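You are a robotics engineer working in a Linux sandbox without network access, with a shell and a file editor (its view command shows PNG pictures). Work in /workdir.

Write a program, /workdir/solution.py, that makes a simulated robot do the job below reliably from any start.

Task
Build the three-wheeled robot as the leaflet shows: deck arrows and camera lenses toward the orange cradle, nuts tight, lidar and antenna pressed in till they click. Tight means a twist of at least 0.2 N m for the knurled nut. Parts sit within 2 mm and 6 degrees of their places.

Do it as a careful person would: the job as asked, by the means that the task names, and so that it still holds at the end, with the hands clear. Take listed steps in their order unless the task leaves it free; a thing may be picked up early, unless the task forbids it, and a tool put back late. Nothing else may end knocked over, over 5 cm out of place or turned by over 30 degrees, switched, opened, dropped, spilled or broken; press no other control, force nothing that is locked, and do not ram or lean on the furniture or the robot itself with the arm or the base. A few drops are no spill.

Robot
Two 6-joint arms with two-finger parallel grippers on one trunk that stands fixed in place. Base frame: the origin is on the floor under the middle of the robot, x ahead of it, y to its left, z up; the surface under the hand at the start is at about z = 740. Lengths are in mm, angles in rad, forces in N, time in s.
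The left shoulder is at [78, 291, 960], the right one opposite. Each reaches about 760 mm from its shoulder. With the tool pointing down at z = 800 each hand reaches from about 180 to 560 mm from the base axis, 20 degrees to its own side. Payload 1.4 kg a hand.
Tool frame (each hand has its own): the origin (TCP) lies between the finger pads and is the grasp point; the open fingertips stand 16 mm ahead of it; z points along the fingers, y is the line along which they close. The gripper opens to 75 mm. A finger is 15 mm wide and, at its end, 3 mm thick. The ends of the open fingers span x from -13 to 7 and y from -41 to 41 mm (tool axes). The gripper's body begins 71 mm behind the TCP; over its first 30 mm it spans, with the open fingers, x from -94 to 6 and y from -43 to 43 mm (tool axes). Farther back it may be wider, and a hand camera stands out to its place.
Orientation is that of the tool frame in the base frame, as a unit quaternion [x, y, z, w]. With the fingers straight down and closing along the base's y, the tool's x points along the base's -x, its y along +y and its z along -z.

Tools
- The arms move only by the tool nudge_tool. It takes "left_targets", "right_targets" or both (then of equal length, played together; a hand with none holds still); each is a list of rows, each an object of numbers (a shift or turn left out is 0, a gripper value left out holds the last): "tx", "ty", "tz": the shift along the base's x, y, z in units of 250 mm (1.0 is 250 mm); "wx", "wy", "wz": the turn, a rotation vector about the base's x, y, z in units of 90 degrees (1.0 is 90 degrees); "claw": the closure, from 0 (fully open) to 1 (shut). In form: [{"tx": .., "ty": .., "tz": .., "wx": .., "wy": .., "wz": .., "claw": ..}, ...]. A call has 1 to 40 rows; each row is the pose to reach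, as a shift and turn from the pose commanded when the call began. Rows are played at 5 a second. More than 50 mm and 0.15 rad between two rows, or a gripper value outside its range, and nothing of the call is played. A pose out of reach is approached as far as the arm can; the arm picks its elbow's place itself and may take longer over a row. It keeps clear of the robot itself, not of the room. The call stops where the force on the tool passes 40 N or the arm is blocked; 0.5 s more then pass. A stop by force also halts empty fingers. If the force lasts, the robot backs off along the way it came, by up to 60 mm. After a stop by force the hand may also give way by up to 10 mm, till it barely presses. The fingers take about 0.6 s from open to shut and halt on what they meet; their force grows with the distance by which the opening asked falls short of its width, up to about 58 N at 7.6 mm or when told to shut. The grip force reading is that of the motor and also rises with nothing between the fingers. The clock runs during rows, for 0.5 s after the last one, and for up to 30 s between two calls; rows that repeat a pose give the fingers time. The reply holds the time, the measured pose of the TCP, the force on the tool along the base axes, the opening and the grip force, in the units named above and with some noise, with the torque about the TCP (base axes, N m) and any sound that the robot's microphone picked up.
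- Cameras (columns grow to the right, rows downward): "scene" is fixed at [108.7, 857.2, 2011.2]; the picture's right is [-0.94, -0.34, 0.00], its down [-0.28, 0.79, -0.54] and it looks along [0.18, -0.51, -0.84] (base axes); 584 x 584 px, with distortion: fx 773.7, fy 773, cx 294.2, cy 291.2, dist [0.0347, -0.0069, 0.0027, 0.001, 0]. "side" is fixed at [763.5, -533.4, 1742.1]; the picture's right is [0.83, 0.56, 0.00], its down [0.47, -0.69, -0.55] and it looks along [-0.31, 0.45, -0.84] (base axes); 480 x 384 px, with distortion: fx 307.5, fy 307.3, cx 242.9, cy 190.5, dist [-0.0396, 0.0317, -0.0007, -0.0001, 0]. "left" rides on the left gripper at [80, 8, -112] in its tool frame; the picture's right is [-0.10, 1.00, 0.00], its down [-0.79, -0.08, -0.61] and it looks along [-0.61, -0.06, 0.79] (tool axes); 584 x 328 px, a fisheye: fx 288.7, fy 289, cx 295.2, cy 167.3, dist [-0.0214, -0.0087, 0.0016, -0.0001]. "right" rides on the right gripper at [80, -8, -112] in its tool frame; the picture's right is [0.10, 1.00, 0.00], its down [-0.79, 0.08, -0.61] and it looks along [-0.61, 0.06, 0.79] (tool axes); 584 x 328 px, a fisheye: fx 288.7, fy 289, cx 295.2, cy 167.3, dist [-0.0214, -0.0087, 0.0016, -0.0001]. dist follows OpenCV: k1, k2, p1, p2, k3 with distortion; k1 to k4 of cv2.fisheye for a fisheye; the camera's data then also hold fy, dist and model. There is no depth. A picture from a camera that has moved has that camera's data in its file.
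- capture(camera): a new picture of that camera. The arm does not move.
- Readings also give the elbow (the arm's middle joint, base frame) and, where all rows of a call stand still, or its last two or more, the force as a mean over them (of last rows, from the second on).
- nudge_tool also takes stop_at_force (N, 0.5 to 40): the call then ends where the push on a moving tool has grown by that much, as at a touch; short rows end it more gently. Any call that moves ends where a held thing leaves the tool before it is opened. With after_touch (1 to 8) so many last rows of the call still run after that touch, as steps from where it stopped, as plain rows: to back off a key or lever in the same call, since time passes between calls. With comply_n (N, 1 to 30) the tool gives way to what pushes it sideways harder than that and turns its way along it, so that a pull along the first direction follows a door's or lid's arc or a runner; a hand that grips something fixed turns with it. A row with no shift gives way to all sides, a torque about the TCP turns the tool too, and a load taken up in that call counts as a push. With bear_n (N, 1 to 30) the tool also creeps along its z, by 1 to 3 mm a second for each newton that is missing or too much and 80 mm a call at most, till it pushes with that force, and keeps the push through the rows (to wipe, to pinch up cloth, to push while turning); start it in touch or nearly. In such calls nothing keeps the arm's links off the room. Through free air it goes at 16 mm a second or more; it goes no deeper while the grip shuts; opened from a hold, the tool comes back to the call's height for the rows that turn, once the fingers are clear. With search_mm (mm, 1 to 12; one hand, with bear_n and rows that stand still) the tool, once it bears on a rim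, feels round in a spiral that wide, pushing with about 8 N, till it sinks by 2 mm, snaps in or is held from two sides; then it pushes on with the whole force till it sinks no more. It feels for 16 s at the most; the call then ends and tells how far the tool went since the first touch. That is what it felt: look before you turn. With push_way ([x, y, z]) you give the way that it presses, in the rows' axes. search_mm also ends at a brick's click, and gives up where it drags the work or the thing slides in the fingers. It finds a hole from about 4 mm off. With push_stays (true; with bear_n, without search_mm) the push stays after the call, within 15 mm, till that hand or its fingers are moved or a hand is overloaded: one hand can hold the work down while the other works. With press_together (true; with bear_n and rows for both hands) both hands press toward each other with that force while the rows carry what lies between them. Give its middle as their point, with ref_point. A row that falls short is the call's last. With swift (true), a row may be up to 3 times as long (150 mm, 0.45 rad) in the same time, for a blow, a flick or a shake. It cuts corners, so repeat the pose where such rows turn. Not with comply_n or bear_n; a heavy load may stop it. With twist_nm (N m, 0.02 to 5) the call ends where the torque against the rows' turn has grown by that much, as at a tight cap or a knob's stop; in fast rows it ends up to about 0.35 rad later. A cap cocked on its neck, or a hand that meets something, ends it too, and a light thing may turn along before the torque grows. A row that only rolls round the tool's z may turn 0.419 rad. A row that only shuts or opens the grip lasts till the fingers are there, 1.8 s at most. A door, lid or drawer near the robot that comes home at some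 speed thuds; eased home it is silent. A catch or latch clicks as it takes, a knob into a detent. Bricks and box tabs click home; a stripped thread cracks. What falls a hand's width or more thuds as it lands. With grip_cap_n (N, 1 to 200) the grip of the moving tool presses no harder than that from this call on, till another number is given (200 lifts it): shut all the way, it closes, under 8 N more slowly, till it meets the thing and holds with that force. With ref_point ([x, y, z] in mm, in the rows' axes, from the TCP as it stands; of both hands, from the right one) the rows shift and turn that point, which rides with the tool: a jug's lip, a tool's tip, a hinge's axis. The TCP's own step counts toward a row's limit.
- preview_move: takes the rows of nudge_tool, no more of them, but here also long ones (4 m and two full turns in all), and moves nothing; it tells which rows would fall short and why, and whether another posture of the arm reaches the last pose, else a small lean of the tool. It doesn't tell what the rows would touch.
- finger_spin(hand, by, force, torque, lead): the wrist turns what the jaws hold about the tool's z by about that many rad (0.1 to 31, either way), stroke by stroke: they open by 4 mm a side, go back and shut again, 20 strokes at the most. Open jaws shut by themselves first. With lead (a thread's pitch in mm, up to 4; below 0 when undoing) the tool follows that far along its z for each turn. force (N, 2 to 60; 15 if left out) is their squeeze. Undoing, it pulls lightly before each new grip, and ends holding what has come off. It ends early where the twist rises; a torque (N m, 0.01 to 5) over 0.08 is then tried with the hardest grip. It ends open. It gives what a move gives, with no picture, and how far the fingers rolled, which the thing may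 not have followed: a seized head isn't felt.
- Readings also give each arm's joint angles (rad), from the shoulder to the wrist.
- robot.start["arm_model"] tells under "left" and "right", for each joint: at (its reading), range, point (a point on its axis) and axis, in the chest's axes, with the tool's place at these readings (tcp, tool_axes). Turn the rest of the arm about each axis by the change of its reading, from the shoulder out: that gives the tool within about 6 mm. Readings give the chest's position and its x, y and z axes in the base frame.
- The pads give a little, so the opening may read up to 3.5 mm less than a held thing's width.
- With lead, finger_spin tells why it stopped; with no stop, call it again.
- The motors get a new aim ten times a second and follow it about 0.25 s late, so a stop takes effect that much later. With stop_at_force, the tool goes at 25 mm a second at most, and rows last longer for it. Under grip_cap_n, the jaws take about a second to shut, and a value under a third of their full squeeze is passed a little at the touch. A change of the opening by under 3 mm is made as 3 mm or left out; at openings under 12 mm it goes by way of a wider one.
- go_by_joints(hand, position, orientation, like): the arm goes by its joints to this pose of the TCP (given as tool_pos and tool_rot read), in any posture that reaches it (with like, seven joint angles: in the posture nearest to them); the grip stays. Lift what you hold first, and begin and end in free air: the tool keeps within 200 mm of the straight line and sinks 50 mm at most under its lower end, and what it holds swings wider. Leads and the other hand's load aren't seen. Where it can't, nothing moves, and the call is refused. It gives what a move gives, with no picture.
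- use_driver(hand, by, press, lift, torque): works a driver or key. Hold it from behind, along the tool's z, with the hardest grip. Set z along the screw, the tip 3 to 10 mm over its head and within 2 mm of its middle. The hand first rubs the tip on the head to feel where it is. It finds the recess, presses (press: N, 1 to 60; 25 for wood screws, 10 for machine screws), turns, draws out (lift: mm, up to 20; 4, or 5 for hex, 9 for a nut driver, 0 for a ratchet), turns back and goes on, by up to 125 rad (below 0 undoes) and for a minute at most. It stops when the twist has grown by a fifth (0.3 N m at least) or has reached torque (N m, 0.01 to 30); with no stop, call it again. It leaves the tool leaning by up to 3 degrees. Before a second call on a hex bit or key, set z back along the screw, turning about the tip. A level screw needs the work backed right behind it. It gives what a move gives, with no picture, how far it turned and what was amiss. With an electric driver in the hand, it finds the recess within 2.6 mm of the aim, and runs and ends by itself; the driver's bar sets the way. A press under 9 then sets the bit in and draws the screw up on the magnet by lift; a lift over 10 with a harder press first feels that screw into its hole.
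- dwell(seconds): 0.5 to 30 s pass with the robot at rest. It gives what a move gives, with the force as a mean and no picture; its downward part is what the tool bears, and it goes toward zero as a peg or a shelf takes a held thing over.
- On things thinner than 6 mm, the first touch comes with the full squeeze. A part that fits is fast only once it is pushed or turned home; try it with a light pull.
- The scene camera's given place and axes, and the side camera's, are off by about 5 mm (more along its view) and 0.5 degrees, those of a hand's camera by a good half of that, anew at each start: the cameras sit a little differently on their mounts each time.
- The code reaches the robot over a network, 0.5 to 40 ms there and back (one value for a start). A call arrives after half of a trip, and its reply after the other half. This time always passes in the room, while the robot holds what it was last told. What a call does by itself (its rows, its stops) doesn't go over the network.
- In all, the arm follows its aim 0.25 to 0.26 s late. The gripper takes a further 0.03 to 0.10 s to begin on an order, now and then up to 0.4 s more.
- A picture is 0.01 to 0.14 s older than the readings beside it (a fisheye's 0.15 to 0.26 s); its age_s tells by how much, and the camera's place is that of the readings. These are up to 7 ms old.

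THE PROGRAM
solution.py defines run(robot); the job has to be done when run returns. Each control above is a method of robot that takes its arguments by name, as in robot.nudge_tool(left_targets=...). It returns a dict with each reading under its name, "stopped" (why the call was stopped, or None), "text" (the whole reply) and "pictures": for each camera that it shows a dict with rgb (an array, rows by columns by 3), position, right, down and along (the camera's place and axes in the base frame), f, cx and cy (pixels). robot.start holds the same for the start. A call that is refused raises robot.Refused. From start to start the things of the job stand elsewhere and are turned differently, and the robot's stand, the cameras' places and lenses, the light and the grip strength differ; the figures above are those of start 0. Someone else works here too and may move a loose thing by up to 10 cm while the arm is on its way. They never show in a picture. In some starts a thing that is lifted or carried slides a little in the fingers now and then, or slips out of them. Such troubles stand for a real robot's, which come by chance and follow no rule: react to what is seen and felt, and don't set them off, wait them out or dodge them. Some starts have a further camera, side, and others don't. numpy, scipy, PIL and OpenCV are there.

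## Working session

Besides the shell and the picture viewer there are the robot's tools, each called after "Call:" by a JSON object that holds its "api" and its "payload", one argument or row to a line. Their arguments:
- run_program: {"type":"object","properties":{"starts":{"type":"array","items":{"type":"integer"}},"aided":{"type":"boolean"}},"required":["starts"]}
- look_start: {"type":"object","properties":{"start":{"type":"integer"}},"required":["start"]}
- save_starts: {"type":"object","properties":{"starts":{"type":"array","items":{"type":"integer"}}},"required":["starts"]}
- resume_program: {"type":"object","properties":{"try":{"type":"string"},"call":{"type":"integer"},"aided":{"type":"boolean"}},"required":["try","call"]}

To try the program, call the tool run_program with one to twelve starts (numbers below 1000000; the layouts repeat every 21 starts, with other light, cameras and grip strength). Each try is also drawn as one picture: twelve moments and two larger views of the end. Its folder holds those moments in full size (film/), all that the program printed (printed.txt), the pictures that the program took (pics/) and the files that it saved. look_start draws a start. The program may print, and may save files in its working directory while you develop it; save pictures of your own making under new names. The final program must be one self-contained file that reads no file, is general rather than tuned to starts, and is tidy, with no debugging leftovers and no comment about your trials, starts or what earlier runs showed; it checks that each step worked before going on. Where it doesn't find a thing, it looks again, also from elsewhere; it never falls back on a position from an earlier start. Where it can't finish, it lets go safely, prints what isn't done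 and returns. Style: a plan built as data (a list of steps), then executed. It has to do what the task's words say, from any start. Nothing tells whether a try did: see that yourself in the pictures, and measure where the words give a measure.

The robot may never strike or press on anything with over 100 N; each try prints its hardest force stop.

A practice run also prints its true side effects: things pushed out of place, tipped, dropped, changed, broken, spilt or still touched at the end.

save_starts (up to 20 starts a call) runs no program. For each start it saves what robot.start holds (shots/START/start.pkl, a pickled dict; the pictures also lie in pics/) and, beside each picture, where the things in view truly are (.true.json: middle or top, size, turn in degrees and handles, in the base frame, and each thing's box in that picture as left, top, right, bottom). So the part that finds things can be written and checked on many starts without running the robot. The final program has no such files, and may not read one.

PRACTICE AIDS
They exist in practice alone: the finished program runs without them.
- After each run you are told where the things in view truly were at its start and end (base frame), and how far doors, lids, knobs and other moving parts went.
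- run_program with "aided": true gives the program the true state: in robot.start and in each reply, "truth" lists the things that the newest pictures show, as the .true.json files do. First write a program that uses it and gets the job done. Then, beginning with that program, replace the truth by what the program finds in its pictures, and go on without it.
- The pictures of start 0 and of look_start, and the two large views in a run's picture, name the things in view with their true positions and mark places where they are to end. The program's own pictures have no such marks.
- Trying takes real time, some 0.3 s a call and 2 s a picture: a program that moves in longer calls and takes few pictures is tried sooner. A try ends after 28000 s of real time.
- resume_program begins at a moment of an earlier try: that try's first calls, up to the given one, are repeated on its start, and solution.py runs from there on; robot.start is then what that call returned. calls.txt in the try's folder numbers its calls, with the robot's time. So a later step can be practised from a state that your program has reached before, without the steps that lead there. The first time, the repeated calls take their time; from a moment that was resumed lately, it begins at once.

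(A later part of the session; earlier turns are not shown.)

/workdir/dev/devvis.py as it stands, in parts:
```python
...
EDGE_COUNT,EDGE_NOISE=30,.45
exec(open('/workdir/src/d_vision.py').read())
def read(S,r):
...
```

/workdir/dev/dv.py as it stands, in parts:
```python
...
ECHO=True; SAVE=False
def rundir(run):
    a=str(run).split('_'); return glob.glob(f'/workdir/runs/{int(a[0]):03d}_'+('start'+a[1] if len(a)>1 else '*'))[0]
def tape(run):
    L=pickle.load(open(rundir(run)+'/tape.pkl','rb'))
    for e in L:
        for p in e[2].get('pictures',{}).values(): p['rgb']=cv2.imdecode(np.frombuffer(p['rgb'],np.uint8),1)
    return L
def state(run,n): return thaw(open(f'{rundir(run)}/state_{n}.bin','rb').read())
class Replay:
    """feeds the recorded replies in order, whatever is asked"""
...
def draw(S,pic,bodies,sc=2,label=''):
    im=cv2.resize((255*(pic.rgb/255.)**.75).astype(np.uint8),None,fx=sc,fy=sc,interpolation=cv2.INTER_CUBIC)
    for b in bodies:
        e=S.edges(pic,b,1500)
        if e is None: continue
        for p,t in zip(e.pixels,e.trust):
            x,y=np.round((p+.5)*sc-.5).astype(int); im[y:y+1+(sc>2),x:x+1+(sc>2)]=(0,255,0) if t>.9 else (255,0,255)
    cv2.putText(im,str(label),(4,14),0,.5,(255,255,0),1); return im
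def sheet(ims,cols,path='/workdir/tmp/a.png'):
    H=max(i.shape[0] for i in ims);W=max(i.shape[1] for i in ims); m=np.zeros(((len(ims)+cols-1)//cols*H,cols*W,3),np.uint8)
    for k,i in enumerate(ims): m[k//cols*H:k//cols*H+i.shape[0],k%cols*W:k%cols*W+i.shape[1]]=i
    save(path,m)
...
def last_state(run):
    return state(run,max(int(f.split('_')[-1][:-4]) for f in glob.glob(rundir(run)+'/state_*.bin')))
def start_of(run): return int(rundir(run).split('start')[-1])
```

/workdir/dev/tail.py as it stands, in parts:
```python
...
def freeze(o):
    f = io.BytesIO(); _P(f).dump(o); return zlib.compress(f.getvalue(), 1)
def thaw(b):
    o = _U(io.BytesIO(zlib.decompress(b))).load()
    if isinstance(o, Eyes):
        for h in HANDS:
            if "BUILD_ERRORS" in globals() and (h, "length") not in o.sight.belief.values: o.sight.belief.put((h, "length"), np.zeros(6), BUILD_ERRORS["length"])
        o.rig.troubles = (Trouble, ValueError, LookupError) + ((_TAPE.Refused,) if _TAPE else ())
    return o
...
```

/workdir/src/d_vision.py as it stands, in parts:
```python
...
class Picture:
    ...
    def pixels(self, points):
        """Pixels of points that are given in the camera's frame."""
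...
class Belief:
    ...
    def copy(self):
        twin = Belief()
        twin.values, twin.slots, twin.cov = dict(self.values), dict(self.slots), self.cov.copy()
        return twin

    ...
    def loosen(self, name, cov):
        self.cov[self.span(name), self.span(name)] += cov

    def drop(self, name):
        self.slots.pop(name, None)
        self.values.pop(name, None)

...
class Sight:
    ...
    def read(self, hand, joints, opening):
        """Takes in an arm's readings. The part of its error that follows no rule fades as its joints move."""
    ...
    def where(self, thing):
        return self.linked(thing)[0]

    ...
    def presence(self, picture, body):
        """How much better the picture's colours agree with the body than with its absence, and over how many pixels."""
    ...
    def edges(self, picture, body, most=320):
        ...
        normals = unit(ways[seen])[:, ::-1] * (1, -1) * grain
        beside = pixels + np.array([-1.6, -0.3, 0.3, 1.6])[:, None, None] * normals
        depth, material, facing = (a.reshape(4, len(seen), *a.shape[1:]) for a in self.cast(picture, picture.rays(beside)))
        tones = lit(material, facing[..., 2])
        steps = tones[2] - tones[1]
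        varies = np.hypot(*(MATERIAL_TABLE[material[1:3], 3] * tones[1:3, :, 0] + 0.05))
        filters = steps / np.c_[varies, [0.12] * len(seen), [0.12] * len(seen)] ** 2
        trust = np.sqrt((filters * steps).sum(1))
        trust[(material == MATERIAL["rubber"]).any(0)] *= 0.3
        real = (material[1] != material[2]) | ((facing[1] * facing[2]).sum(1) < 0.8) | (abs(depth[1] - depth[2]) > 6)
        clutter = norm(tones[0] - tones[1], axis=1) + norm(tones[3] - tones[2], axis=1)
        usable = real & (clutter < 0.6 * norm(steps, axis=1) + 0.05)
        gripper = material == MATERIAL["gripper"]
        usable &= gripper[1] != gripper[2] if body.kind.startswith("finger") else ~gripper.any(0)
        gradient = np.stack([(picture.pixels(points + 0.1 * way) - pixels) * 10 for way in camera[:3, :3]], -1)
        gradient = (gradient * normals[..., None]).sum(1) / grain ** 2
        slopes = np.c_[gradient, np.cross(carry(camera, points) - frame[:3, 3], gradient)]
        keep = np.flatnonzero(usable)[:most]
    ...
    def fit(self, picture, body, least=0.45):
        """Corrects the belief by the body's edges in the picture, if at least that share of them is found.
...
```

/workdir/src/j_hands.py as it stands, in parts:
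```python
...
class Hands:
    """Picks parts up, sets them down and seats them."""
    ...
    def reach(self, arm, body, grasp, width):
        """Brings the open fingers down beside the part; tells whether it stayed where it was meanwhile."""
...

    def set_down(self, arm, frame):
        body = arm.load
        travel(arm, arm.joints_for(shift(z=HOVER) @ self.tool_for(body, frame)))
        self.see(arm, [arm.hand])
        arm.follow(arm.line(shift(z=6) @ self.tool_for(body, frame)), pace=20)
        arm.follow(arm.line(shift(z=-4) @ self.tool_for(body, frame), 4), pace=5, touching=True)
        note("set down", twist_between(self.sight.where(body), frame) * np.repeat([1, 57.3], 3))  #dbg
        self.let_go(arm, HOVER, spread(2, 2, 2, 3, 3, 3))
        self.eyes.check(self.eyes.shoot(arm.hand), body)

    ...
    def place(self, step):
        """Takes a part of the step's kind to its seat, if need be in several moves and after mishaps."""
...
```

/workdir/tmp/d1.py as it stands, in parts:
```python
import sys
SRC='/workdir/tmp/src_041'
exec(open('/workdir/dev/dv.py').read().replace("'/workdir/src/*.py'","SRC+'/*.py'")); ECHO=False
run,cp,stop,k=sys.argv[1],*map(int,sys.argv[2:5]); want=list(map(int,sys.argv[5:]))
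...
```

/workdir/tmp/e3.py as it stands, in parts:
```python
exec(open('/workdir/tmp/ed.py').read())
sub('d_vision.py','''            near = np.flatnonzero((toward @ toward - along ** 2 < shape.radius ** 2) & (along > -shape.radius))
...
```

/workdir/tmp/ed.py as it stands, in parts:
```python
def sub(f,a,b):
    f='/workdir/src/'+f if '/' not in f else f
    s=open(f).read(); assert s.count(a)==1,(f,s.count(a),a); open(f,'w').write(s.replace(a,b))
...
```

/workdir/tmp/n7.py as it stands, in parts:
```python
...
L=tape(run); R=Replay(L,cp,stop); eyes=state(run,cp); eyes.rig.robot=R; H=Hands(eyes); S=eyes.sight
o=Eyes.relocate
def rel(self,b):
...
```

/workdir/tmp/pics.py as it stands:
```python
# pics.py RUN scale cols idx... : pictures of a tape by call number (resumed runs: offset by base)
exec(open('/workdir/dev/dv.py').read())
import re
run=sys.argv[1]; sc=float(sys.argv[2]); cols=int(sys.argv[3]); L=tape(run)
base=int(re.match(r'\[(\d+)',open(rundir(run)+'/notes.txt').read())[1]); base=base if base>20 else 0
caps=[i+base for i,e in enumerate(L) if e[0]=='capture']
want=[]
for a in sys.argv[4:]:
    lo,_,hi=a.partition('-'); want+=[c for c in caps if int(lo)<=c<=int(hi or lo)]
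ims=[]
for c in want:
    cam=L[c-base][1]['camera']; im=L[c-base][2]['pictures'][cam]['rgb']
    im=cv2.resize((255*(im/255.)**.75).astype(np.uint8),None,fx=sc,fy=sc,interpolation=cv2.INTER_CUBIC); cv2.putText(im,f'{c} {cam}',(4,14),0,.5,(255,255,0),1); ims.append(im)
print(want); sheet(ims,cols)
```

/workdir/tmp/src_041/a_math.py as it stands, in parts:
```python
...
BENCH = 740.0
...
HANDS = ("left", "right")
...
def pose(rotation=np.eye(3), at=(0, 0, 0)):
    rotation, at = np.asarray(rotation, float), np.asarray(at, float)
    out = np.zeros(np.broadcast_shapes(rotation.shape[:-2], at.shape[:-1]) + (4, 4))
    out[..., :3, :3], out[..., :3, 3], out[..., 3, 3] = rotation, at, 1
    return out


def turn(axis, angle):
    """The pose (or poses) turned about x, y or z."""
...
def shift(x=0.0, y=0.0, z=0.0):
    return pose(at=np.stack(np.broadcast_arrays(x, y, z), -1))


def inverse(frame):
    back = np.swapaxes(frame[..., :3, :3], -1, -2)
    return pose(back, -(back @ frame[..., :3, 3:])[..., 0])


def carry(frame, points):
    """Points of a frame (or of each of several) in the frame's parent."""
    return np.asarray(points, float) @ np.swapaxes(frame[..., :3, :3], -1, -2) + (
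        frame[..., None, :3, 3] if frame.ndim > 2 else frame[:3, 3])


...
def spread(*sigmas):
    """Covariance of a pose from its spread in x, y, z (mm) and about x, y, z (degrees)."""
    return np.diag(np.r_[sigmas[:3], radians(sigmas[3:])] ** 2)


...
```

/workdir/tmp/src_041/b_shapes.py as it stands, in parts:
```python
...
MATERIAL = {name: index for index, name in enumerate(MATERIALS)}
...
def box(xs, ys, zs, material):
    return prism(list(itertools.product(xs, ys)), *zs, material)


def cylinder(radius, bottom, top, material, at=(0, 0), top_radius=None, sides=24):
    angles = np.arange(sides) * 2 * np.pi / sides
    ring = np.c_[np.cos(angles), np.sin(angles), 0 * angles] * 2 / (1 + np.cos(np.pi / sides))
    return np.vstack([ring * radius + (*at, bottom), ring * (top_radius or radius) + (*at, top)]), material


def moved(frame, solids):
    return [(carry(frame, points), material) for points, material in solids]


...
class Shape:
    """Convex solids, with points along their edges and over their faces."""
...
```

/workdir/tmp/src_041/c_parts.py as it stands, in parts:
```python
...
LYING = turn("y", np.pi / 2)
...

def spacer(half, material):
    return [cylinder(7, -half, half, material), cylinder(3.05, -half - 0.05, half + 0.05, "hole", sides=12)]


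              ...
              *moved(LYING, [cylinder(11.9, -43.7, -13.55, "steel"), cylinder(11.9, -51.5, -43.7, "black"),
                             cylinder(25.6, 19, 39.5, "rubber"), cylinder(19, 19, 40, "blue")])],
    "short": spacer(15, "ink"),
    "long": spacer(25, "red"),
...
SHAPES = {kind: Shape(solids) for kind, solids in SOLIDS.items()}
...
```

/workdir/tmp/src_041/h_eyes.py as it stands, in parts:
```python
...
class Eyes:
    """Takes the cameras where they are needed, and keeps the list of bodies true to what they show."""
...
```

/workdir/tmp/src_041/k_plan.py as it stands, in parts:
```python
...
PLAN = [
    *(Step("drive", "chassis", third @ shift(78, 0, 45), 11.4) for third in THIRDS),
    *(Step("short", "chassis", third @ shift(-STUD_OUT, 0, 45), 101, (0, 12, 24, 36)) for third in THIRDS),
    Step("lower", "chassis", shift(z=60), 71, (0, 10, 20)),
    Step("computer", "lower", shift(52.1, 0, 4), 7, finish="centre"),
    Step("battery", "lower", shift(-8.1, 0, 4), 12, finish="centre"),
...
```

```bash
cd /workdir; ls runs/041_start220 | head -20; W=190 ./n 041_start220 | awk -F'[][ ]' '($2>=92 && $2<=134)||($2>=596 && $2<=665)' | grep -v "  see\|doubt\|TEXT\|checkpoint\|  rub" | head -50; python tmp/pics.py 041_220 1.5 2 446 447 496 497
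```

```text
calls.txt
film
film.png
notes.txt
pics
printed.txt
solution.py
state_134.bin
state_497.bin
state_60.bin
tape.pkl
[92 273s] gripped 35.50 35.10 49.40
[95 278s] see (0.51) 0.99 0.49
[95 278s] see (0.51) 2.58 0.46
[95 279s] see (0.00) 0.00 0.30
[98 286s] see (0.60) 0.48 0.59
[98 286s] see (0.60) 0.90 0.59
[98 286s] see (0.52) 2.55 0.48
[100 292s] hover [-5.66 1.17 10.08 2.86 3.84 0.04]
[103 295s] see (0.63 0.50) 0.35 0.57
[103 295s] see (0.53 0.60) 0.56 0.56
[103 295s] see (0.63 0.48) 0.54 0.56
[103 295s] see (0.55 0.60) 0.84 0.56
[103 296s] see (0.61 0.50) 0.64 0.55
[103 296s] see (0.53 0.60) 0.87 0.55
[104 299s] approach [-2.08 -1.62 6.96 2.88 3.63 0.12] lean [ 2.96 3.81 -0. ]
[105 300s] rub 0 [-3.09 -0.14 0.21 3.22 4.17 0.28] swing 7 lag [ 0.74 1.11 -0.57 -0.07 0.09 -0.01]
[106 302s] rub 1 [-2.68 -1.98 0.12 3.28 4.08 -0.04] swing 7.00 lag [-0.59 1.49 -0.74 -0.03 0.21 -0.07]
[107 304s] rub 2 [-2.64 0.79 0.47 3.05 4.24 0.45] swing 8.46 lag [ 0.64 1.41 -0.7 -0.18 -0.08 -0.02]
[108 306s] rub 3 [-2.85 -5.21 -0.8 3.26 4.3 -0.39] swing 9.56 lag [-0.6 1.29 -0.77 -0.2 0.09 -0.07]
[109 308s] rub 4 [-2.65 -1.82 -1.05 2.78 4.65 0.3 ] swing 9.36 lag [ 0.84 1.27 -0.61 -0.38 -0.48 -0. ]
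[110 310s] rub 5 [-3. -4.54 -5.46 3.52 4.55 -0.36] swing 10.20 lag [-0.75 0.94 -0.73 0.09 0.31 -0.07]
[113 314s] see (0.61 0.55) 0.43 0.57
[113 314s] see (0.61 0.58) 0.62 0.58
[113 314s] see (0.61 0.55) 0.62 0.57
[113 314s] see (0.62 0.57) 0.78 0.58
[113 314s] see (0.53 0.53) 2.48 0.49
[113 315s] see (0.61 0.57) 0.84 0.57
[113 315s] missed [-0.33 -0.43 -6.23 3.77 4.86 0.22]
[117 322s] see (0.62 0.50) 0.53 0.55
[117 322s] see (0.50 0.59) 0.36 0.54
[117 322s] see (0.63 0.48) 0.77 0.55
[117 322s] see (0.51 0.59) 0.54 0.55
[117 322s] see (0.53 0.43) 2.84 0.44
[117 323s] see (0.52 0.59) 0.59 0.54
[118 325s] hover [-5.54 -1.14 11.72 2.78 3.68 -0.22]
[121 329s] see (0.64 0.64) 0.42 0.63
[121 329s] see (0.65 0.63) 0.45 0.63
[121 329s] see (0.64 0.63) 0.74 0.62
[121 329s] see (0.65 0.62) 0.60 0.63
[121 329s] see (0.63 0.52) 1.75 0.55
[121 330s] see (0.62 0.61) 0.56 0.61
[122 332s] approach [-4.67 -0.24 4.4 3.27 3.93 0.12] lean [ 2.96 3.81 -0. ]
[123 334s] rub 0 [-3.76 1.77 0.14 3.23 4.15 0.36] swing 7 lag [ 0.58 1.26 -0.76 -0.03 -0.14 -0.11]
[124 335s] rub 1 [-3.8 0.34 0.19 3.32 4.25 0.15] swing 7.00 lag [-0.73 1.41 -0.73 -0.32 -0.11 -0.13]
[125 337s] rub 2 [-4.08 1.47 -0.03 3.35 4.35 0.31] swing 8.63 lag [ 0.82 1.52 -0.98 -0.42 -0.12 -0.12]
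[126 339s] rub 3 [-3.32 -3.38 -0.65 3.54 4.23 -0.36] swing 10.38 lag [-0.62 1.38 -1.03 -0.5 0.09 -0.12]
[127 341s] rub 4 [-2. 0.41 -4.39 3.08 4.57 0.38] swing 10.63 lag [ 1.01 0.76 -0.64 -0.42 -0.41 0. ]
[128 344s] down [ 0.72 2.04 -12.15 -0.01 0.07 0.37] -0.75 to 0.00 stride 11.01 lag [ 0.09 -2.43 1.41 -1.44 0.82 0.84]
[134 350s] verify 0.69 [ 0.25 -0.42 0.67 -0.69 0.11 -0.24] 0.69 [ 0.21 -0.46 0.8 -0.84 0.12 -0.22]
[134 351s] === STEP 1 drive
[446, 447, 496, 497]
```

View /workdir/tmp/a.png

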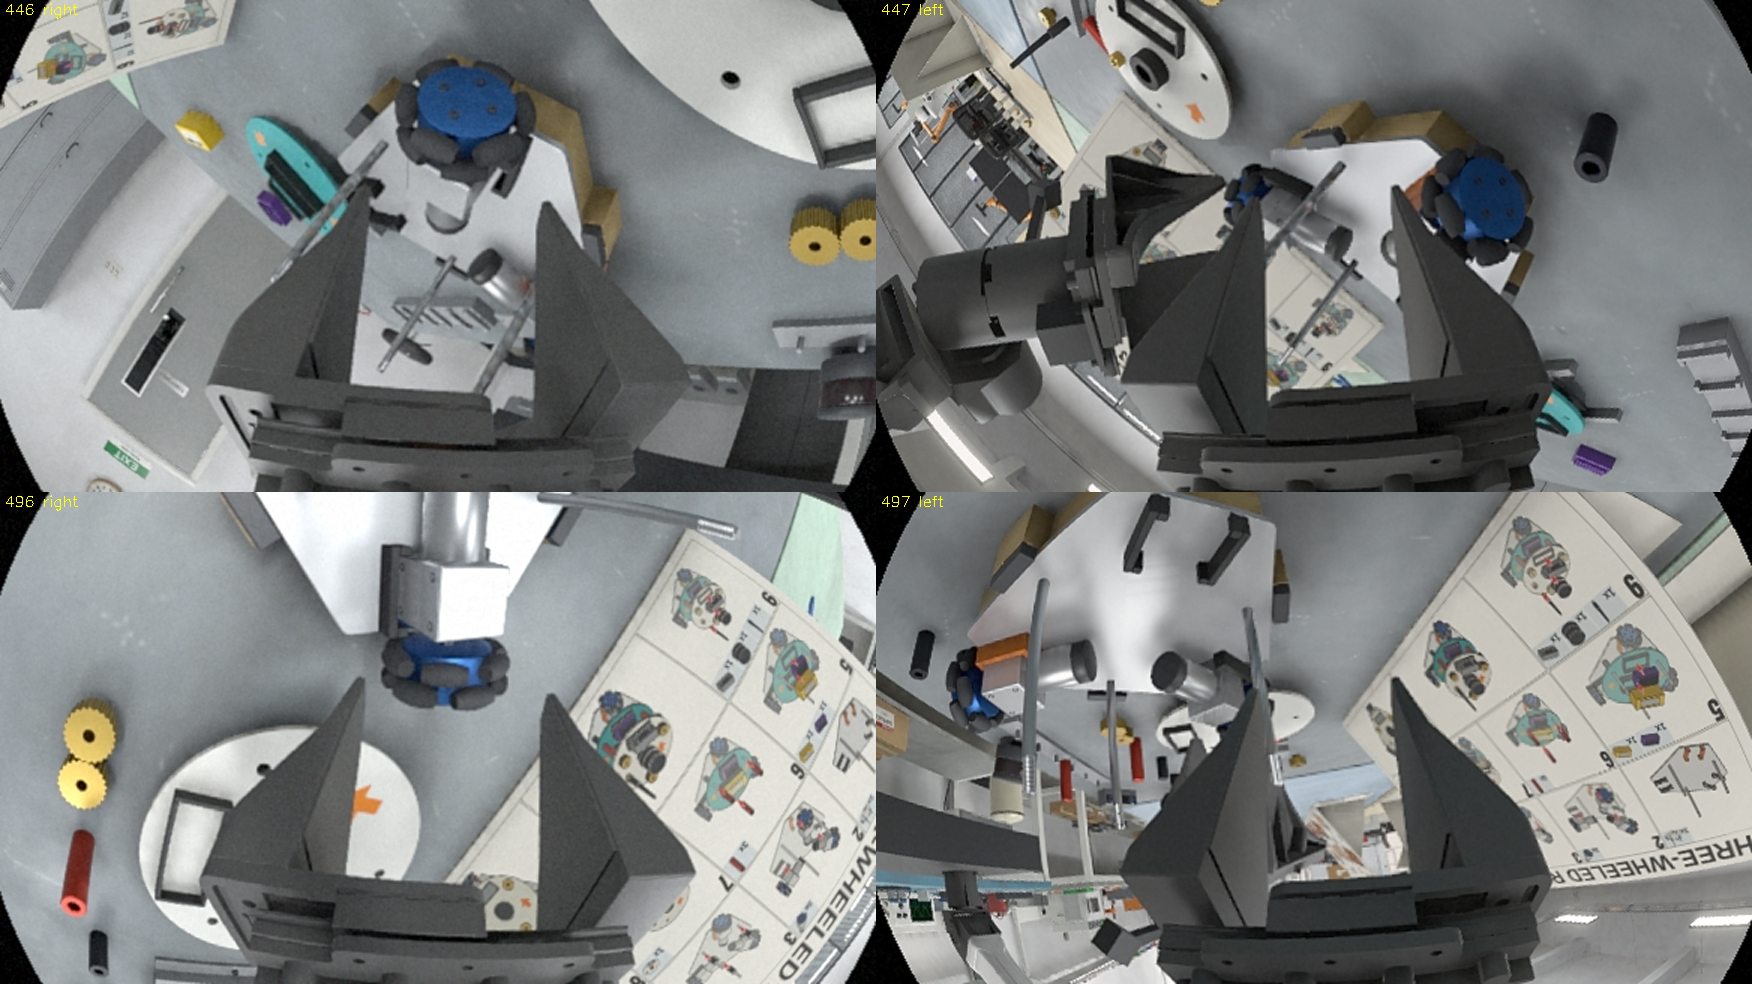

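```bash
cd /workdir; cat > tmp/d2.py <<'E'
exec(open('/workdir/dev/dv.py').read()); ECHO=False
ims=[]
for run,i,x,y in (('041_220',446,310,80),('041_220',447,400,140),('041_220',496,295,90),('041_225',148,0,0)):
    L=tape(run); e=L[i]; rgb=e[2]['pictures'][e[1]['camera']]['rgb']
    if not x: x,y=295,120
    x0,y0=max(x-70,0),max(y-60,0)
    c=rgb[y0:y0+120,x0:x0+140]
    ims.append(cv2.resize((255*(c/255.)**.6).astype(np.uint8),None,fx=5,fy=5,interpolation=cv2.INTER_CUBIC))
sheet(ims,2)
E
python tmp/d2.py
```

```text
(no output)
```

View /workdir/tmp/a.png

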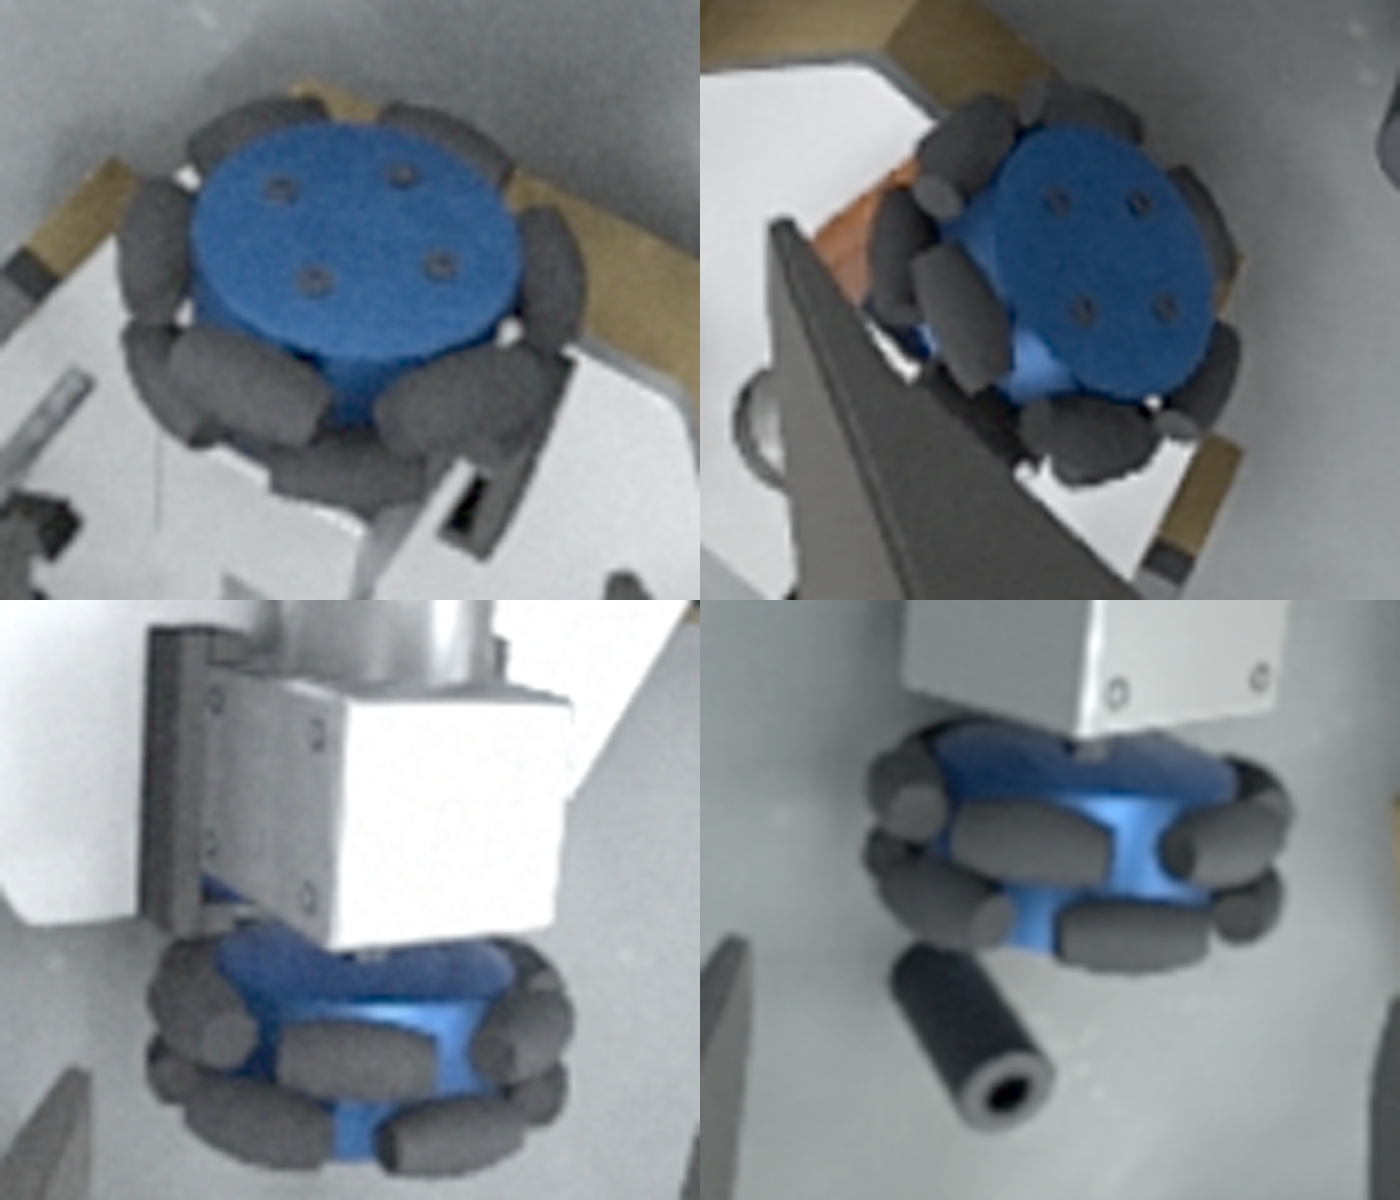

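```bash
cd /workdir; cat dev/tail.py dev/build.py
```

```text
# ======================================================================== dev tail
import pickle, time, traceback, io, base64, zlib, os
np.set_printoptions(precision=2, suppress=True, linewidth=220)
_T0 = time.time(); _NOTES = []; _TAPE = None
def _fmt(a):
    if isinstance(a, (float, np.floating)): return f"{a:.2f}"
    if isinstance(a, (list, tuple)): return "(" + " ".join(_fmt(b) for b in a) + ")"
    return str(a)
def note(*a):
    _NOTES.append(f"[{len(_TAPE.log) - 1 + _TAPE.base if _TAPE else 0} {time.time() - _T0:.0f}s] " + " ".join(_fmt(b) for b in a))
    if ECHO: print(_NOTES[-1])
ECHO = False; TIME_CAP = 5400; MAX_MISHAPS = 4
class Tape:
    def __init__(s, robot):
        s._r = robot; s.start = robot.start; s.Refused = robot.Refused; s.base = 0
        s.log = [("start", {}, s.slim(robot.start), 0)]; s.spent = 0
    def slim(s, r):
        r = dict(r)
        if "pictures" in r:
            r["pictures"] = {c: {**p, "rgb": cv2.imencode(".png", np.asarray(p["rgb"]))[1].tobytes()} for c, p in r["pictures"].items()}
        return r
    def __getattr__(s, name):
        def call(**kw):
            t = time.time()
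            if t - _T0 > TIME_CAP: raise SystemExit("time cap")
            try: r = getattr(s._r, name)(**kw)
            except s.Refused as e:
                s.log.append((name, kw, {"refused": str(e)}, time.time() - t)); note("REFUSED", name, e); raise
            s.log.append((name, kw, s.slim(r), time.time() - t)); s.spent += time.time() - t
            return r
        return call
class _P(pickle.Pickler):
    def persistent_id(s, o):
        if isinstance(o, type) and globals().get(o.__name__) is o and o.__module__ == Trouble.__module__: return ("g", o.__name__)
        if isinstance(o, Shape):
            for k, v in SHAPES.items():
                if v is o: return ("s", k)
        if isinstance(o, Tape) or _TAPE and o is _TAPE.Refused: return ("r", 0)
class _U(pickle.Unpickler):
    def persistent_load(s, i): return globals()[i[1]] if i[0] == "g" else SHAPES[i[1]] if i[0] == "s" else _TAPE
def freeze(o):
    f = io.BytesIO(); _P(f).dump(o); return zlib.compress(f.getvalue(), 1)
def thaw(b):
    o = _U(io.BytesIO(zlib.decompress(b))).load()
    if isinstance(o, Eyes):
        for h in HANDS:
            if "BUILD_ERRORS" in globals() and (h, "length") not in o.sight.belief.values: o.sight.belief.put((h, "length"), np.zeros(6), BUILD_ERRORS["length"])
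        o.rig.troubles = (Trouble, ValueError, LookupError) + ((_TAPE.Refused,) if _TAPE else ())
    return o
def checkpoint(o, name=""):
    if SAVE:
        n = len(_TAPE.log) - 1 + _TAPE.base
        open(f"state_{n}.bin", "wb").write(freeze(o)); note("checkpoint", name)
SAVE = True
_final_run = globals().get("run")
def run(robot):
    global _TAPE
    _TAPE = Tape(robot)
    try: dev_main(_TAPE)
    except BaseException:
        note(traceback.format_exc()); print(traceback.format_exc()[-300:])
    finally:
        pickle.dump(_TAPE.log, open("tape.pkl", "wb")); open("notes.txt", "w").write("\n".join(_NOTES) + "\n")
        print(f"calls {len(_TAPE.log) - 1} pics {sum(e[0] == 'capture' for e in _TAPE.log)} real {time.time() - _T0:.0f}s in calls {_TAPE.spent:.0f}s")
#!/usr/bin/env python
"""build.py            -> final solution.py (no #dbg lines)
build.py MAIN.py [k=v] -> dev solution.py with tail and dev_main from MAIN.py"""
import sys,glob,re
src="\n\n".join(open(f).read().strip("\n")+"\n" for f in sorted(glob.glob('/workdir/src/*.py')))
if len(sys.argv)<2:
    src="".join(l for l in src.splitlines(True) if not l.rstrip().endswith('#dbg'))
else:
    src+=open('/workdir/dev/tail.py').read()+"\n"+open(sys.argv[1]).read()+"\n"+"".join(a+"\n" for a in sys.argv[2:])
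compile(src,'solution.py','exec')
open('/workdir/solution.py','w').write(src); print('built',src.count("\n"),'lines')
```

```bash
cd /workdir; mkdir -p tmp/drv; cat > tmp/d3.py <<'E'
"""collect snapshots (sight, picture, drive) at every shot in the drive steps"""
import sys
SRC='/workdir/tmp/src_041'
exec(open('/workdir/dev/dv.py').read().replace("'/workdir/src/*.py'","SRC+'/*.py'")); ECHO=False
o=Eyes.shoot
for run in sys.argv[1:]:
    cps=sorted(int(f.split('_')[-1][:-4]) for f in glob.glob(rundir(run)+'/state_*.bin'))
    L=tape(run)
    for k in range(min(3,len(cps))):
        cp=cps[k]; R=Replay(L,cp,min(cps[k+1] if k+1<len(cps) else 700,len(L)-1)); eyes=state(run,cp); eyes.rig.robot=R; H=Hands(eyes); S=eyes.sight
        def shoot(self,camera):
            p=o(self,camera)
            ds=[(S.presence(p,b)[1],b) for b in S.bodies if b.kind=='drive']
            if ds and camera in HANDS:
                a,b=max(ds,key=lambda d:d[0])
                if a>2500:
                    who=sys._getframe(1).f_code.co_name+'-'+sys._getframe(2).f_code.co_name+'-'+sys._getframe(3).f_code.co_name
                    tag=[w for w in ('verify','see','set_down','reach','relocate','sweep') if w in who.split('-')]
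                    import copy; T=copy.copy(S); T.belief=S.belief.copy()
                    for key in list(T.belief.values):
                        if isinstance(key,Picture) and key is not p: T.belief.drop(key)
                    open(f'/workdir/tmp/drv/{run}_{R.i:04d}_{(tag or ["x"])[0]}.bin','wb').write(freeze((T,p,b)))
            return p
        Eyes.shoot=shoot
        try: H.place(PLAN[k])
        except (Replay.End,Trouble,AssertionError) as e: print(run,k,type(e))
E
(python tmp/d3.py 041_225 041_218 041_222 041_211 > tmp/d3a.txt 2>&1 &  python tmp/d3.py 041_220 041_227 041_217 > tmp/d3b.txt 2>&1; wait); cat tmp/d3?.txt; ls tmp/drv | sed 's/.*_//' | sort | uniq -c; du -sh tmp/drv
```

```text
Trying again: the drive unit does not sit right.
Trying again: the drive unit does not sit right.
041_220 2 <class '__main__.Replay.End'>
     15 down.bin
     86 reach.bin
     13 relocate.bin
    162 see.bin
      9 sweep.bin
     47 verify.bin
1.1G	tmp/drv
```

```bash
cd /workdir; df -h /workdir | tail -1; cat > tmp/d4.py <<'E'
src=''.join(open(f).read()+'\n' for f in sorted(__import__('glob').glob('/workdir/src/*.py')))
exec(open('/workdir/dev/dv.py').read()); ECHO=False
exec(open('/workdir/src/d_vision.py').read().replace('        trust[(material == MATERIAL["rubber"]).any(0)] *= 0.3\n',''))
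def note(*a): pass
def drive(p):
    R,half,rm,re,x1,x2,rh,h1,h2,ph=p
    barrel=(np.vstack([cylinder(rm,0,z,"rubber",top_radius=re,sides=12)[0] for z in (-half,half)]),"rubber")
    rollers=[s for k in range(12) for s in moved(turn("x",radians(30*k+ph))@shift((x1,x2)[k%2],R,0),[barrel])]
    return Shape([box((-13.55, 13.55), (-17.55, 17.55), (-14.45, 14.45), "alloy"),
              *moved(LYING, [cylinder(11.9, -43.7, -13.55, "steel"), cylinder(11.9, -51.5, -43.7, "black"), cylinder(rh,h1,h2,"blue")]),*rollers])
files=[f for f in sorted(glob.glob('/workdir/tmp/drv/*')) if '_220_' not in f]
rng=np.random.default_rng(0)
ch=list(rng.choice([f for f in files if 'verify' in f],12,False))+list(rng.choice([f for f in files if 'see' in f],8,False))+list(rng.choice([f for f in files if 'reach' in f and int(f.split('_')[-2])<100],6,False))
D=[thaw(open(f,'rb').read()) for f in ch]
def ev(shape):
    out=[]
    for S,p,b in D:
        pr=S.belief.copy(); b.shape=shape; S.random=np.random.default_rng(0)
        S.belief.loosen(b,spread(.7,.7,.7,1,1,1))
        out.append(S.fit(p,b,0) or 0); S.belief=pr
    return np.array(out)
if __name__=='__main__':
    t=time.time(); print('old',ev(SHAPES['drive']).mean(),time.time()-t)
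    p=np.array([22,8.5,4.3,3,24.3,34.4,19,19,40,0.])
    for ph in (0,15,30,45): p[-1]=ph; r=ev(drive(p)); print(ph,r.mean(),r.round(2),time.time()-t)
E
python tmp/d4.py
```

```text
/dev/vda        252G   13G   70G  15% /
old 0.6132760397520743 0.794302225112915
0 0.4533437905037175 [0.43 0.45 0.41 0.55 0.4  0.43 0.54 0.47 0.47 0.51 0.49 0.43 0.46 0.63 0.44 0.43 0.4  0.47 0.4  0.4  0.46 0.43 0.46 0.46 0.42 0.35] 2.2515323162078857
15 0.46237246274417054 [0.44 0.46 0.41 0.54 0.41 0.45 0.53 0.46 0.45 0.5  0.49 0.44 0.45 0.62 0.43 0.4  0.46 0.49 0.42 0.43 0.47 0.47 0.48 0.47 0.46 0.4 ] 3.6313507556915283
30 0.6174868385017729 [0.54 0.62 0.53 0.71 0.55 0.59 0.68 0.63 0.57 0.69 0.65 0.65 0.63 0.7  0.59 0.58 0.64 0.62 0.66 0.61 0.62 0.65 0.61 0.6  0.63 0.48] 5.164760112762451
45 0.46630546876622747 [0.43 0.47 0.41 0.55 0.4  0.46 0.53 0.47 0.46 0.52 0.49 0.45 0.46 0.63 0.43 0.43 0.46 0.46 0.43 0.44 0.49 0.46 0.48 0.47 0.45 0.37] 6.529907464981079
```

```bash
cd /workdir; cat > tmp/d5.py <<'E'
__name__0=__name__
exec(open('/workdir/tmp/d4.py').read().split("if __name__")[0])
p=np.array([22,8.5,4.3,3,24.3,34.4,19,19,40,30.]); best=ev(drive(p)).mean()
for step in (.8,.5,.3):
    for i in range(9):
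        for s in (1,-1):
            moved_=False
            while True:
                q=p.copy(); q[i]+=s*step; v=ev(drive(q)).mean()
                if v>best+.0008: p,best,moved_=q,v,True
                else: break
            if moved_: break
    print(step,p,best,flush=True)
ims=[]
sh=drive(p)
for S,pic,b in D[::3][:8]:
    b.shape=sh; S.belief.loosen(b,spread(.7,.7,.7,1,1,1)); S.fit(pic,b,0); a=draw(S,pic,[b],4)
    c=(pic.pixels(carry(inverse(S.where(pic)),carry(S.where(b),(15,0,0))))*4).astype(int); x0,y0=np.clip(c[0]-240,0,a.shape[1]-480),np.clip(c[1]-240,0,a.shape[0]-480); ims.append(a[y0:y0+480,x0:x0+480])
sheet(ims,4)
E
python tmp/d5.py
```

```text
0.8 [22.   8.5  5.1  3.  25.1 35.2 18.2 20.6 40.  30. ] 0.7071045632723553
0.5 [22.   8.5  5.1  3.5 25.6 35.7 18.2 21.1 40.5 30. ] 0.731339735353247
0.3 [22.   8.2  5.1  3.5 25.9 35.7 18.2 21.1 40.5 30. ] 0.7346358602290752
```

View /workdir/tmp/a.png

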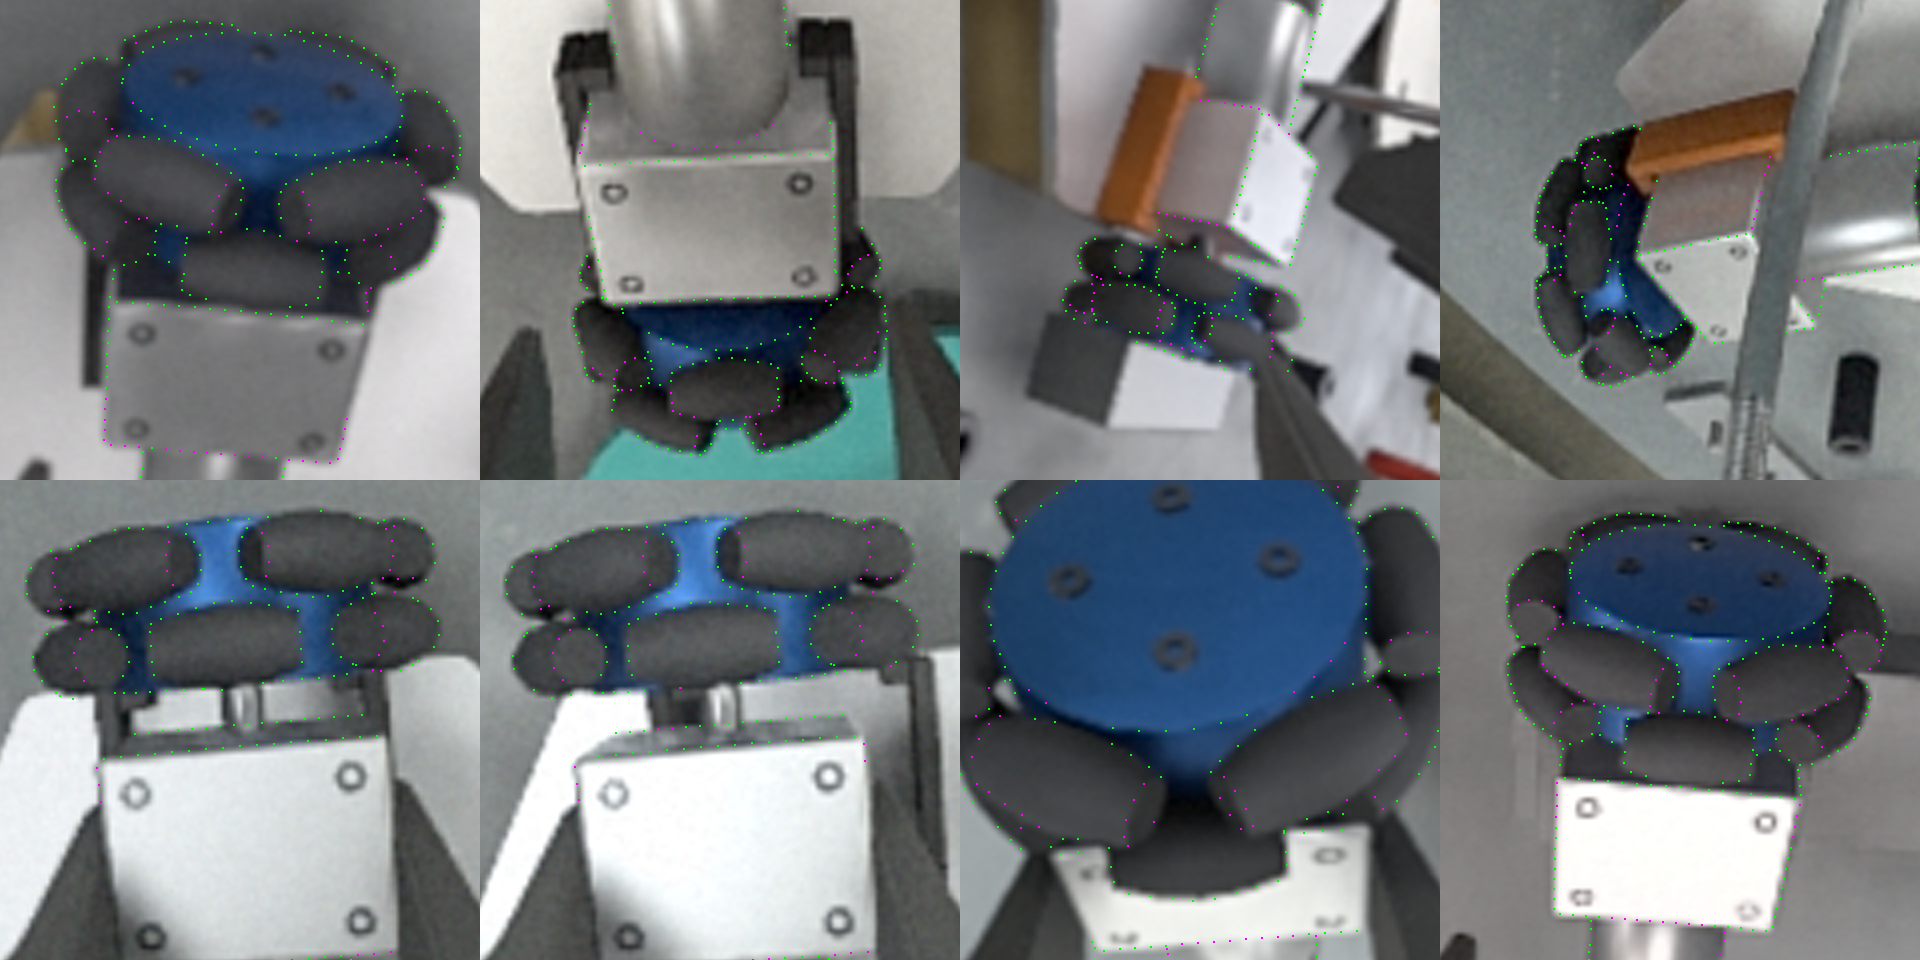

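```bash
cd /workdir; cat > tmp/e1.py <<'E'
exec(open('/workdir/tmp/ed.py').read())
sub('c_parts.py','''                             cylinder(25.6, 19, 39.5, "rubber"), cylinder(19, 19, 40, "blue")])],
''','''                             cylinder(18.2, 21.1, 40.5, "blue")]), *rollers()],
''')
sub('c_parts.py','''def spacer(half, material):''','''def rollers():
    """The two staggered rows of barrels round a wheel's hub."""
    barrel = np.vstack([cylinder(5.1, 0, end, "rubber", top_radius=3.5, sides=12)[0] for end in (-8.2, 8.2)])
    return [(carry(turn("x", k * np.pi / 6) @ shift((35.7, 25.9)[k % 2], 22), barrel), "rubber") for k in range(12)]


def spacer(half, material):''')
sub('d_vision.py','''        trust[(material == MATERIAL["rubber"]).any(0)] *= 0.3\n''','')
E
python tmp/e1.py; cat > tmp/d6.py <<'E'
exec(open('/workdir/dev/dv.py').read()); ECHO=False
def note(*a): pass
for f in sorted(glob.glob('/workdir/tmp/drv/*_down.bin'))+sorted(glob.glob('/workdir/tmp/drv/041_225_01[456]*reach.bin'))+sorted(glob.glob('/workdir/tmp/drv/041_220_0[235]*reach.bin')):
    S,p,b=thaw(open(f,'rb').read()); pr=S.belief; F=S.where(b); res=[]; t=time.time()
    r0=np.degrees(np.arctan2(F[2,1],F[2,2]))
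    for roll in range(-90,90,15):
        S.belief=pr.copy()
        G=F@turn('x',radians(roll-r0)); 
        if 'down' in f: G=pose(at=-F[:3,1]*(1,1,0)*24*radians(np.clip(roll-r0,-50,50)))@G
        S.belief.values[b]=G; S.belief.loosen(b,spread(2,2,2,4,4,4))
        s=S.fit(p,b,0) or 0; H=S.where(b)
        res.append((s,np.degrees(np.arctan2(H[2,1],H[2,2])),np.degrees(np.arcsin(H[2,0])),(H-F)[:3,3]@F[:3,:3],H[2,3]-BENCH))
    res.sort(key=lambda r:-r[0]); b0=res[0]; o=[r for r in res if abs(r[1]-b0[1])>15][0]
    print(f[-22:-4],f'r0 {r0:.0f} best {b0[0]:.2f} roll {b0[1]:.0f} pitch {b0[2]:.0f} z {b0[4]:.1f}',b0[3].round(1),f'| next {o[0]:.2f} {o[1]:.0f} | n {sum(abs(r[1]-b0[1])<4 for r in res)} {time.time()-t:.1f}s')
E
python tmp/d6.py
```

```text
_211_0119_set_down r0 0 best 0.65 roll -0 pitch 11 z 22.9 [ 0.2  0.8 -0.7] | next 0.35 -16 | n 1 0.9s
_217_0131_set_down r0 0 best 0.77 roll 15 pitch 12 z 22.1 [-1.3 -6.4 -0.5] | next 0.67 -44 | n 2 4.3s
_218_0155_set_down r0 0 best 0.74 roll 12 pitch 11 z 21.4 [-0.5 -4.6 -1.5] | next 0.30 30 | n 2 0.9s
_218_0178_set_down r0 -0 best 0.75 roll 21 pitch 12 z 21.5 [ 1.3 -7.9 -1.1] | next 0.30 79 | n 2 0.8s
_220_0083_set_down r0 -0 best 0.69 roll 11 pitch 12 z 22.5 [ 0.1 -6.8 -0.7] | next 0.31 32 | n 2 0.9s
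_220_0157_set_down r0 0 best 0.72 roll 15 pitch 12 z 21.1 [ 0.2 -5.7 -1.1] | next 0.20 44 | n 2 0.8s
_220_0337_set_down r0 2 best 0.20 roll 11 pitch 18 z 66.0 [-1.4 -3.2 -1.9] | next 0.18 32 | n 1 0.8s
_220_0375_set_down r0 0 best 0.72 roll 21 pitch 11 z 20.9 [ 0.3 -8.4 -0.7] | next 0.38 3 | n 2 1.1s
_220_0520_set_down r0 1 best 0.58 roll 21 pitch 11 z 22.1 [-2.8 -0.3 -3.4] | next 0.42 -1 | n 1 0.8s
_222_0084_set_down r0 -1 best 0.73 roll 2 pitch 11 z 21.4 [ 0.9 -0.7  0.1] | next 0.67 -56 | n 3 3.9s
_222_0143_set_down r0 0 best 0.69 roll 14 pitch 11 z 21.8 [-1.1 -5.3 -0.1] | next 0.27 47 | n 2 0.9s
_222_0206_set_down r0 -0 best 0.65 roll 0 pitch 11 z 22.5 [-0.3 -0.8 -2. ] | next 0.36 -19 | n 2 1.0s
_225_0082_set_down r0 -0 best 0.71 roll -14 pitch 13 z 23.1 [ 0.1  5.8 -0.4] | next 0.23 -47 | n 2 0.9s
_225_0138_set_down r0 0 best 0.64 roll -20 pitch 11 z 22.3 [-0.   8.3 -1.2] | next 0.30 -40 | n 2 0.9s
_227_0115_set_down r0 -0 best 0.76 roll 17 pitch 11 z 22.6 [ 0.2 -6.5  0.1] | next 0.29 -17 | n 2 0.8s
041_225_0148_reach r0 -1 best 0.76 roll -19 pitch 11 z 21.8 [0.3 0.4 0.2] | next 0.67 40 | n 3 0.7s
041_225_0158_reach r0 26 best 0.66 roll -19 pitch 11 z 22.1 [0.7 0.4 0.1] | next 0.57 41 | n 2 0.7s
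041_225_0169_reach r0 -19 best 0.77 roll -20 pitch 11 z 20.9 [ 0.4  0.7 -1. ] | next 0.70 -79 | n 2 0.7s
041_220_0237_reach r0 -18 best 0.28 roll 21 pitch 42 z 19.9 [ 3.1 -0.2 -1.1] | next 0.24 -95 | n 1 0.7s
041_220_0316_reach r0 10 best 0.70 roll 11 pitch 11 z 21.2 [ 1.7  0.1 -1.6] | next 0.52 71 | n 2 0.8s
041_220_0319_reach r0 10 best 0.68 roll 11 pitch 11 z 21.4 [ 0.5 -0.1 -1. ] | next 0.51 -49 | n 2 0.8s
041_220_0347_reach r0 12 best 0.55 roll 12 pitch 11 z 22.1 [ 0.  -0.1  0.9] | next 0.47 73 | n 2 0.8s
041_220_0356_reach r0 12 best 0.54 roll 13 pitch 11 z 21.9 [ 0.1 -0.   0.4] | next 0.47 -47 | n 2 0.8s
041_220_0359_reach r0 12 best 0.56 roll 13 pitch 11 z 21.9 [0.1 0.1 0.3] | next 0.49 -47 | n 2 0.8s
041_220_0384_reach r0 -10 best 0.65 roll 84 pitch 11 z 21.6 [-1.  -1.5 -1.7] | next 0.64 -95 | n 1 0.8s
041_220_0393_reach r0 -16 best 0.65 roll -95 pitch 11 z 21.9 [ 0.7 -0.4  0.8] | next 0.65 84 | n 1 0.7s
041_220_0396_reach r0 -16 best 0.66 roll 84 pitch 11 z 21.7 [ 0.7 -0.1  0.6] | next 0.65 -96 | n 1 0.7s
041_220_0500_reach r0 -54 best 0.69 roll 22 pitch 11 z 21.1 [-1.4  0.5 -1.3] | next 0.63 -39 | n 2 0.8s
041_220_0503_reach r0 -54 best 0.69 roll 21 pitch 12 z 21.5 [ 0.7  0.5 -0.5] | next 0.64 -39 | n 2 0.8s
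041_220_0524_reach r0 -2 best 0.76 roll -82 pitch 12 z 21.8 [-0.7 -6.2 -0.9] | next 0.52 38 | n 2 0.8s
041_220_0569_reach r0 -1 best 0.87 roll 0 pitch -0 z 45.2 [ 1.3 -0.5  1. ] | next 0.75 59 | n 2 0.5s
041_220_0580_reach r0 -1 best 0.84 roll -0 pitch -1 z 44.7 [-0.4  0.3  0.5] | next 0.80 -60 | n 1 0.5s
041_220_0589_reach r0 5 best 0.73 roll -82 pitch 12 z 21.8 [-0.4 -1.9 -2.5] | next 0.50 -21 | n 2 0.7s
041_220_0592_reach r0 5 best 0.73 roll -82 pitch 12 z 22.0 [-0.3 -1.8 -2.4] | next 0.50 -22 | n 2 0.7s
```

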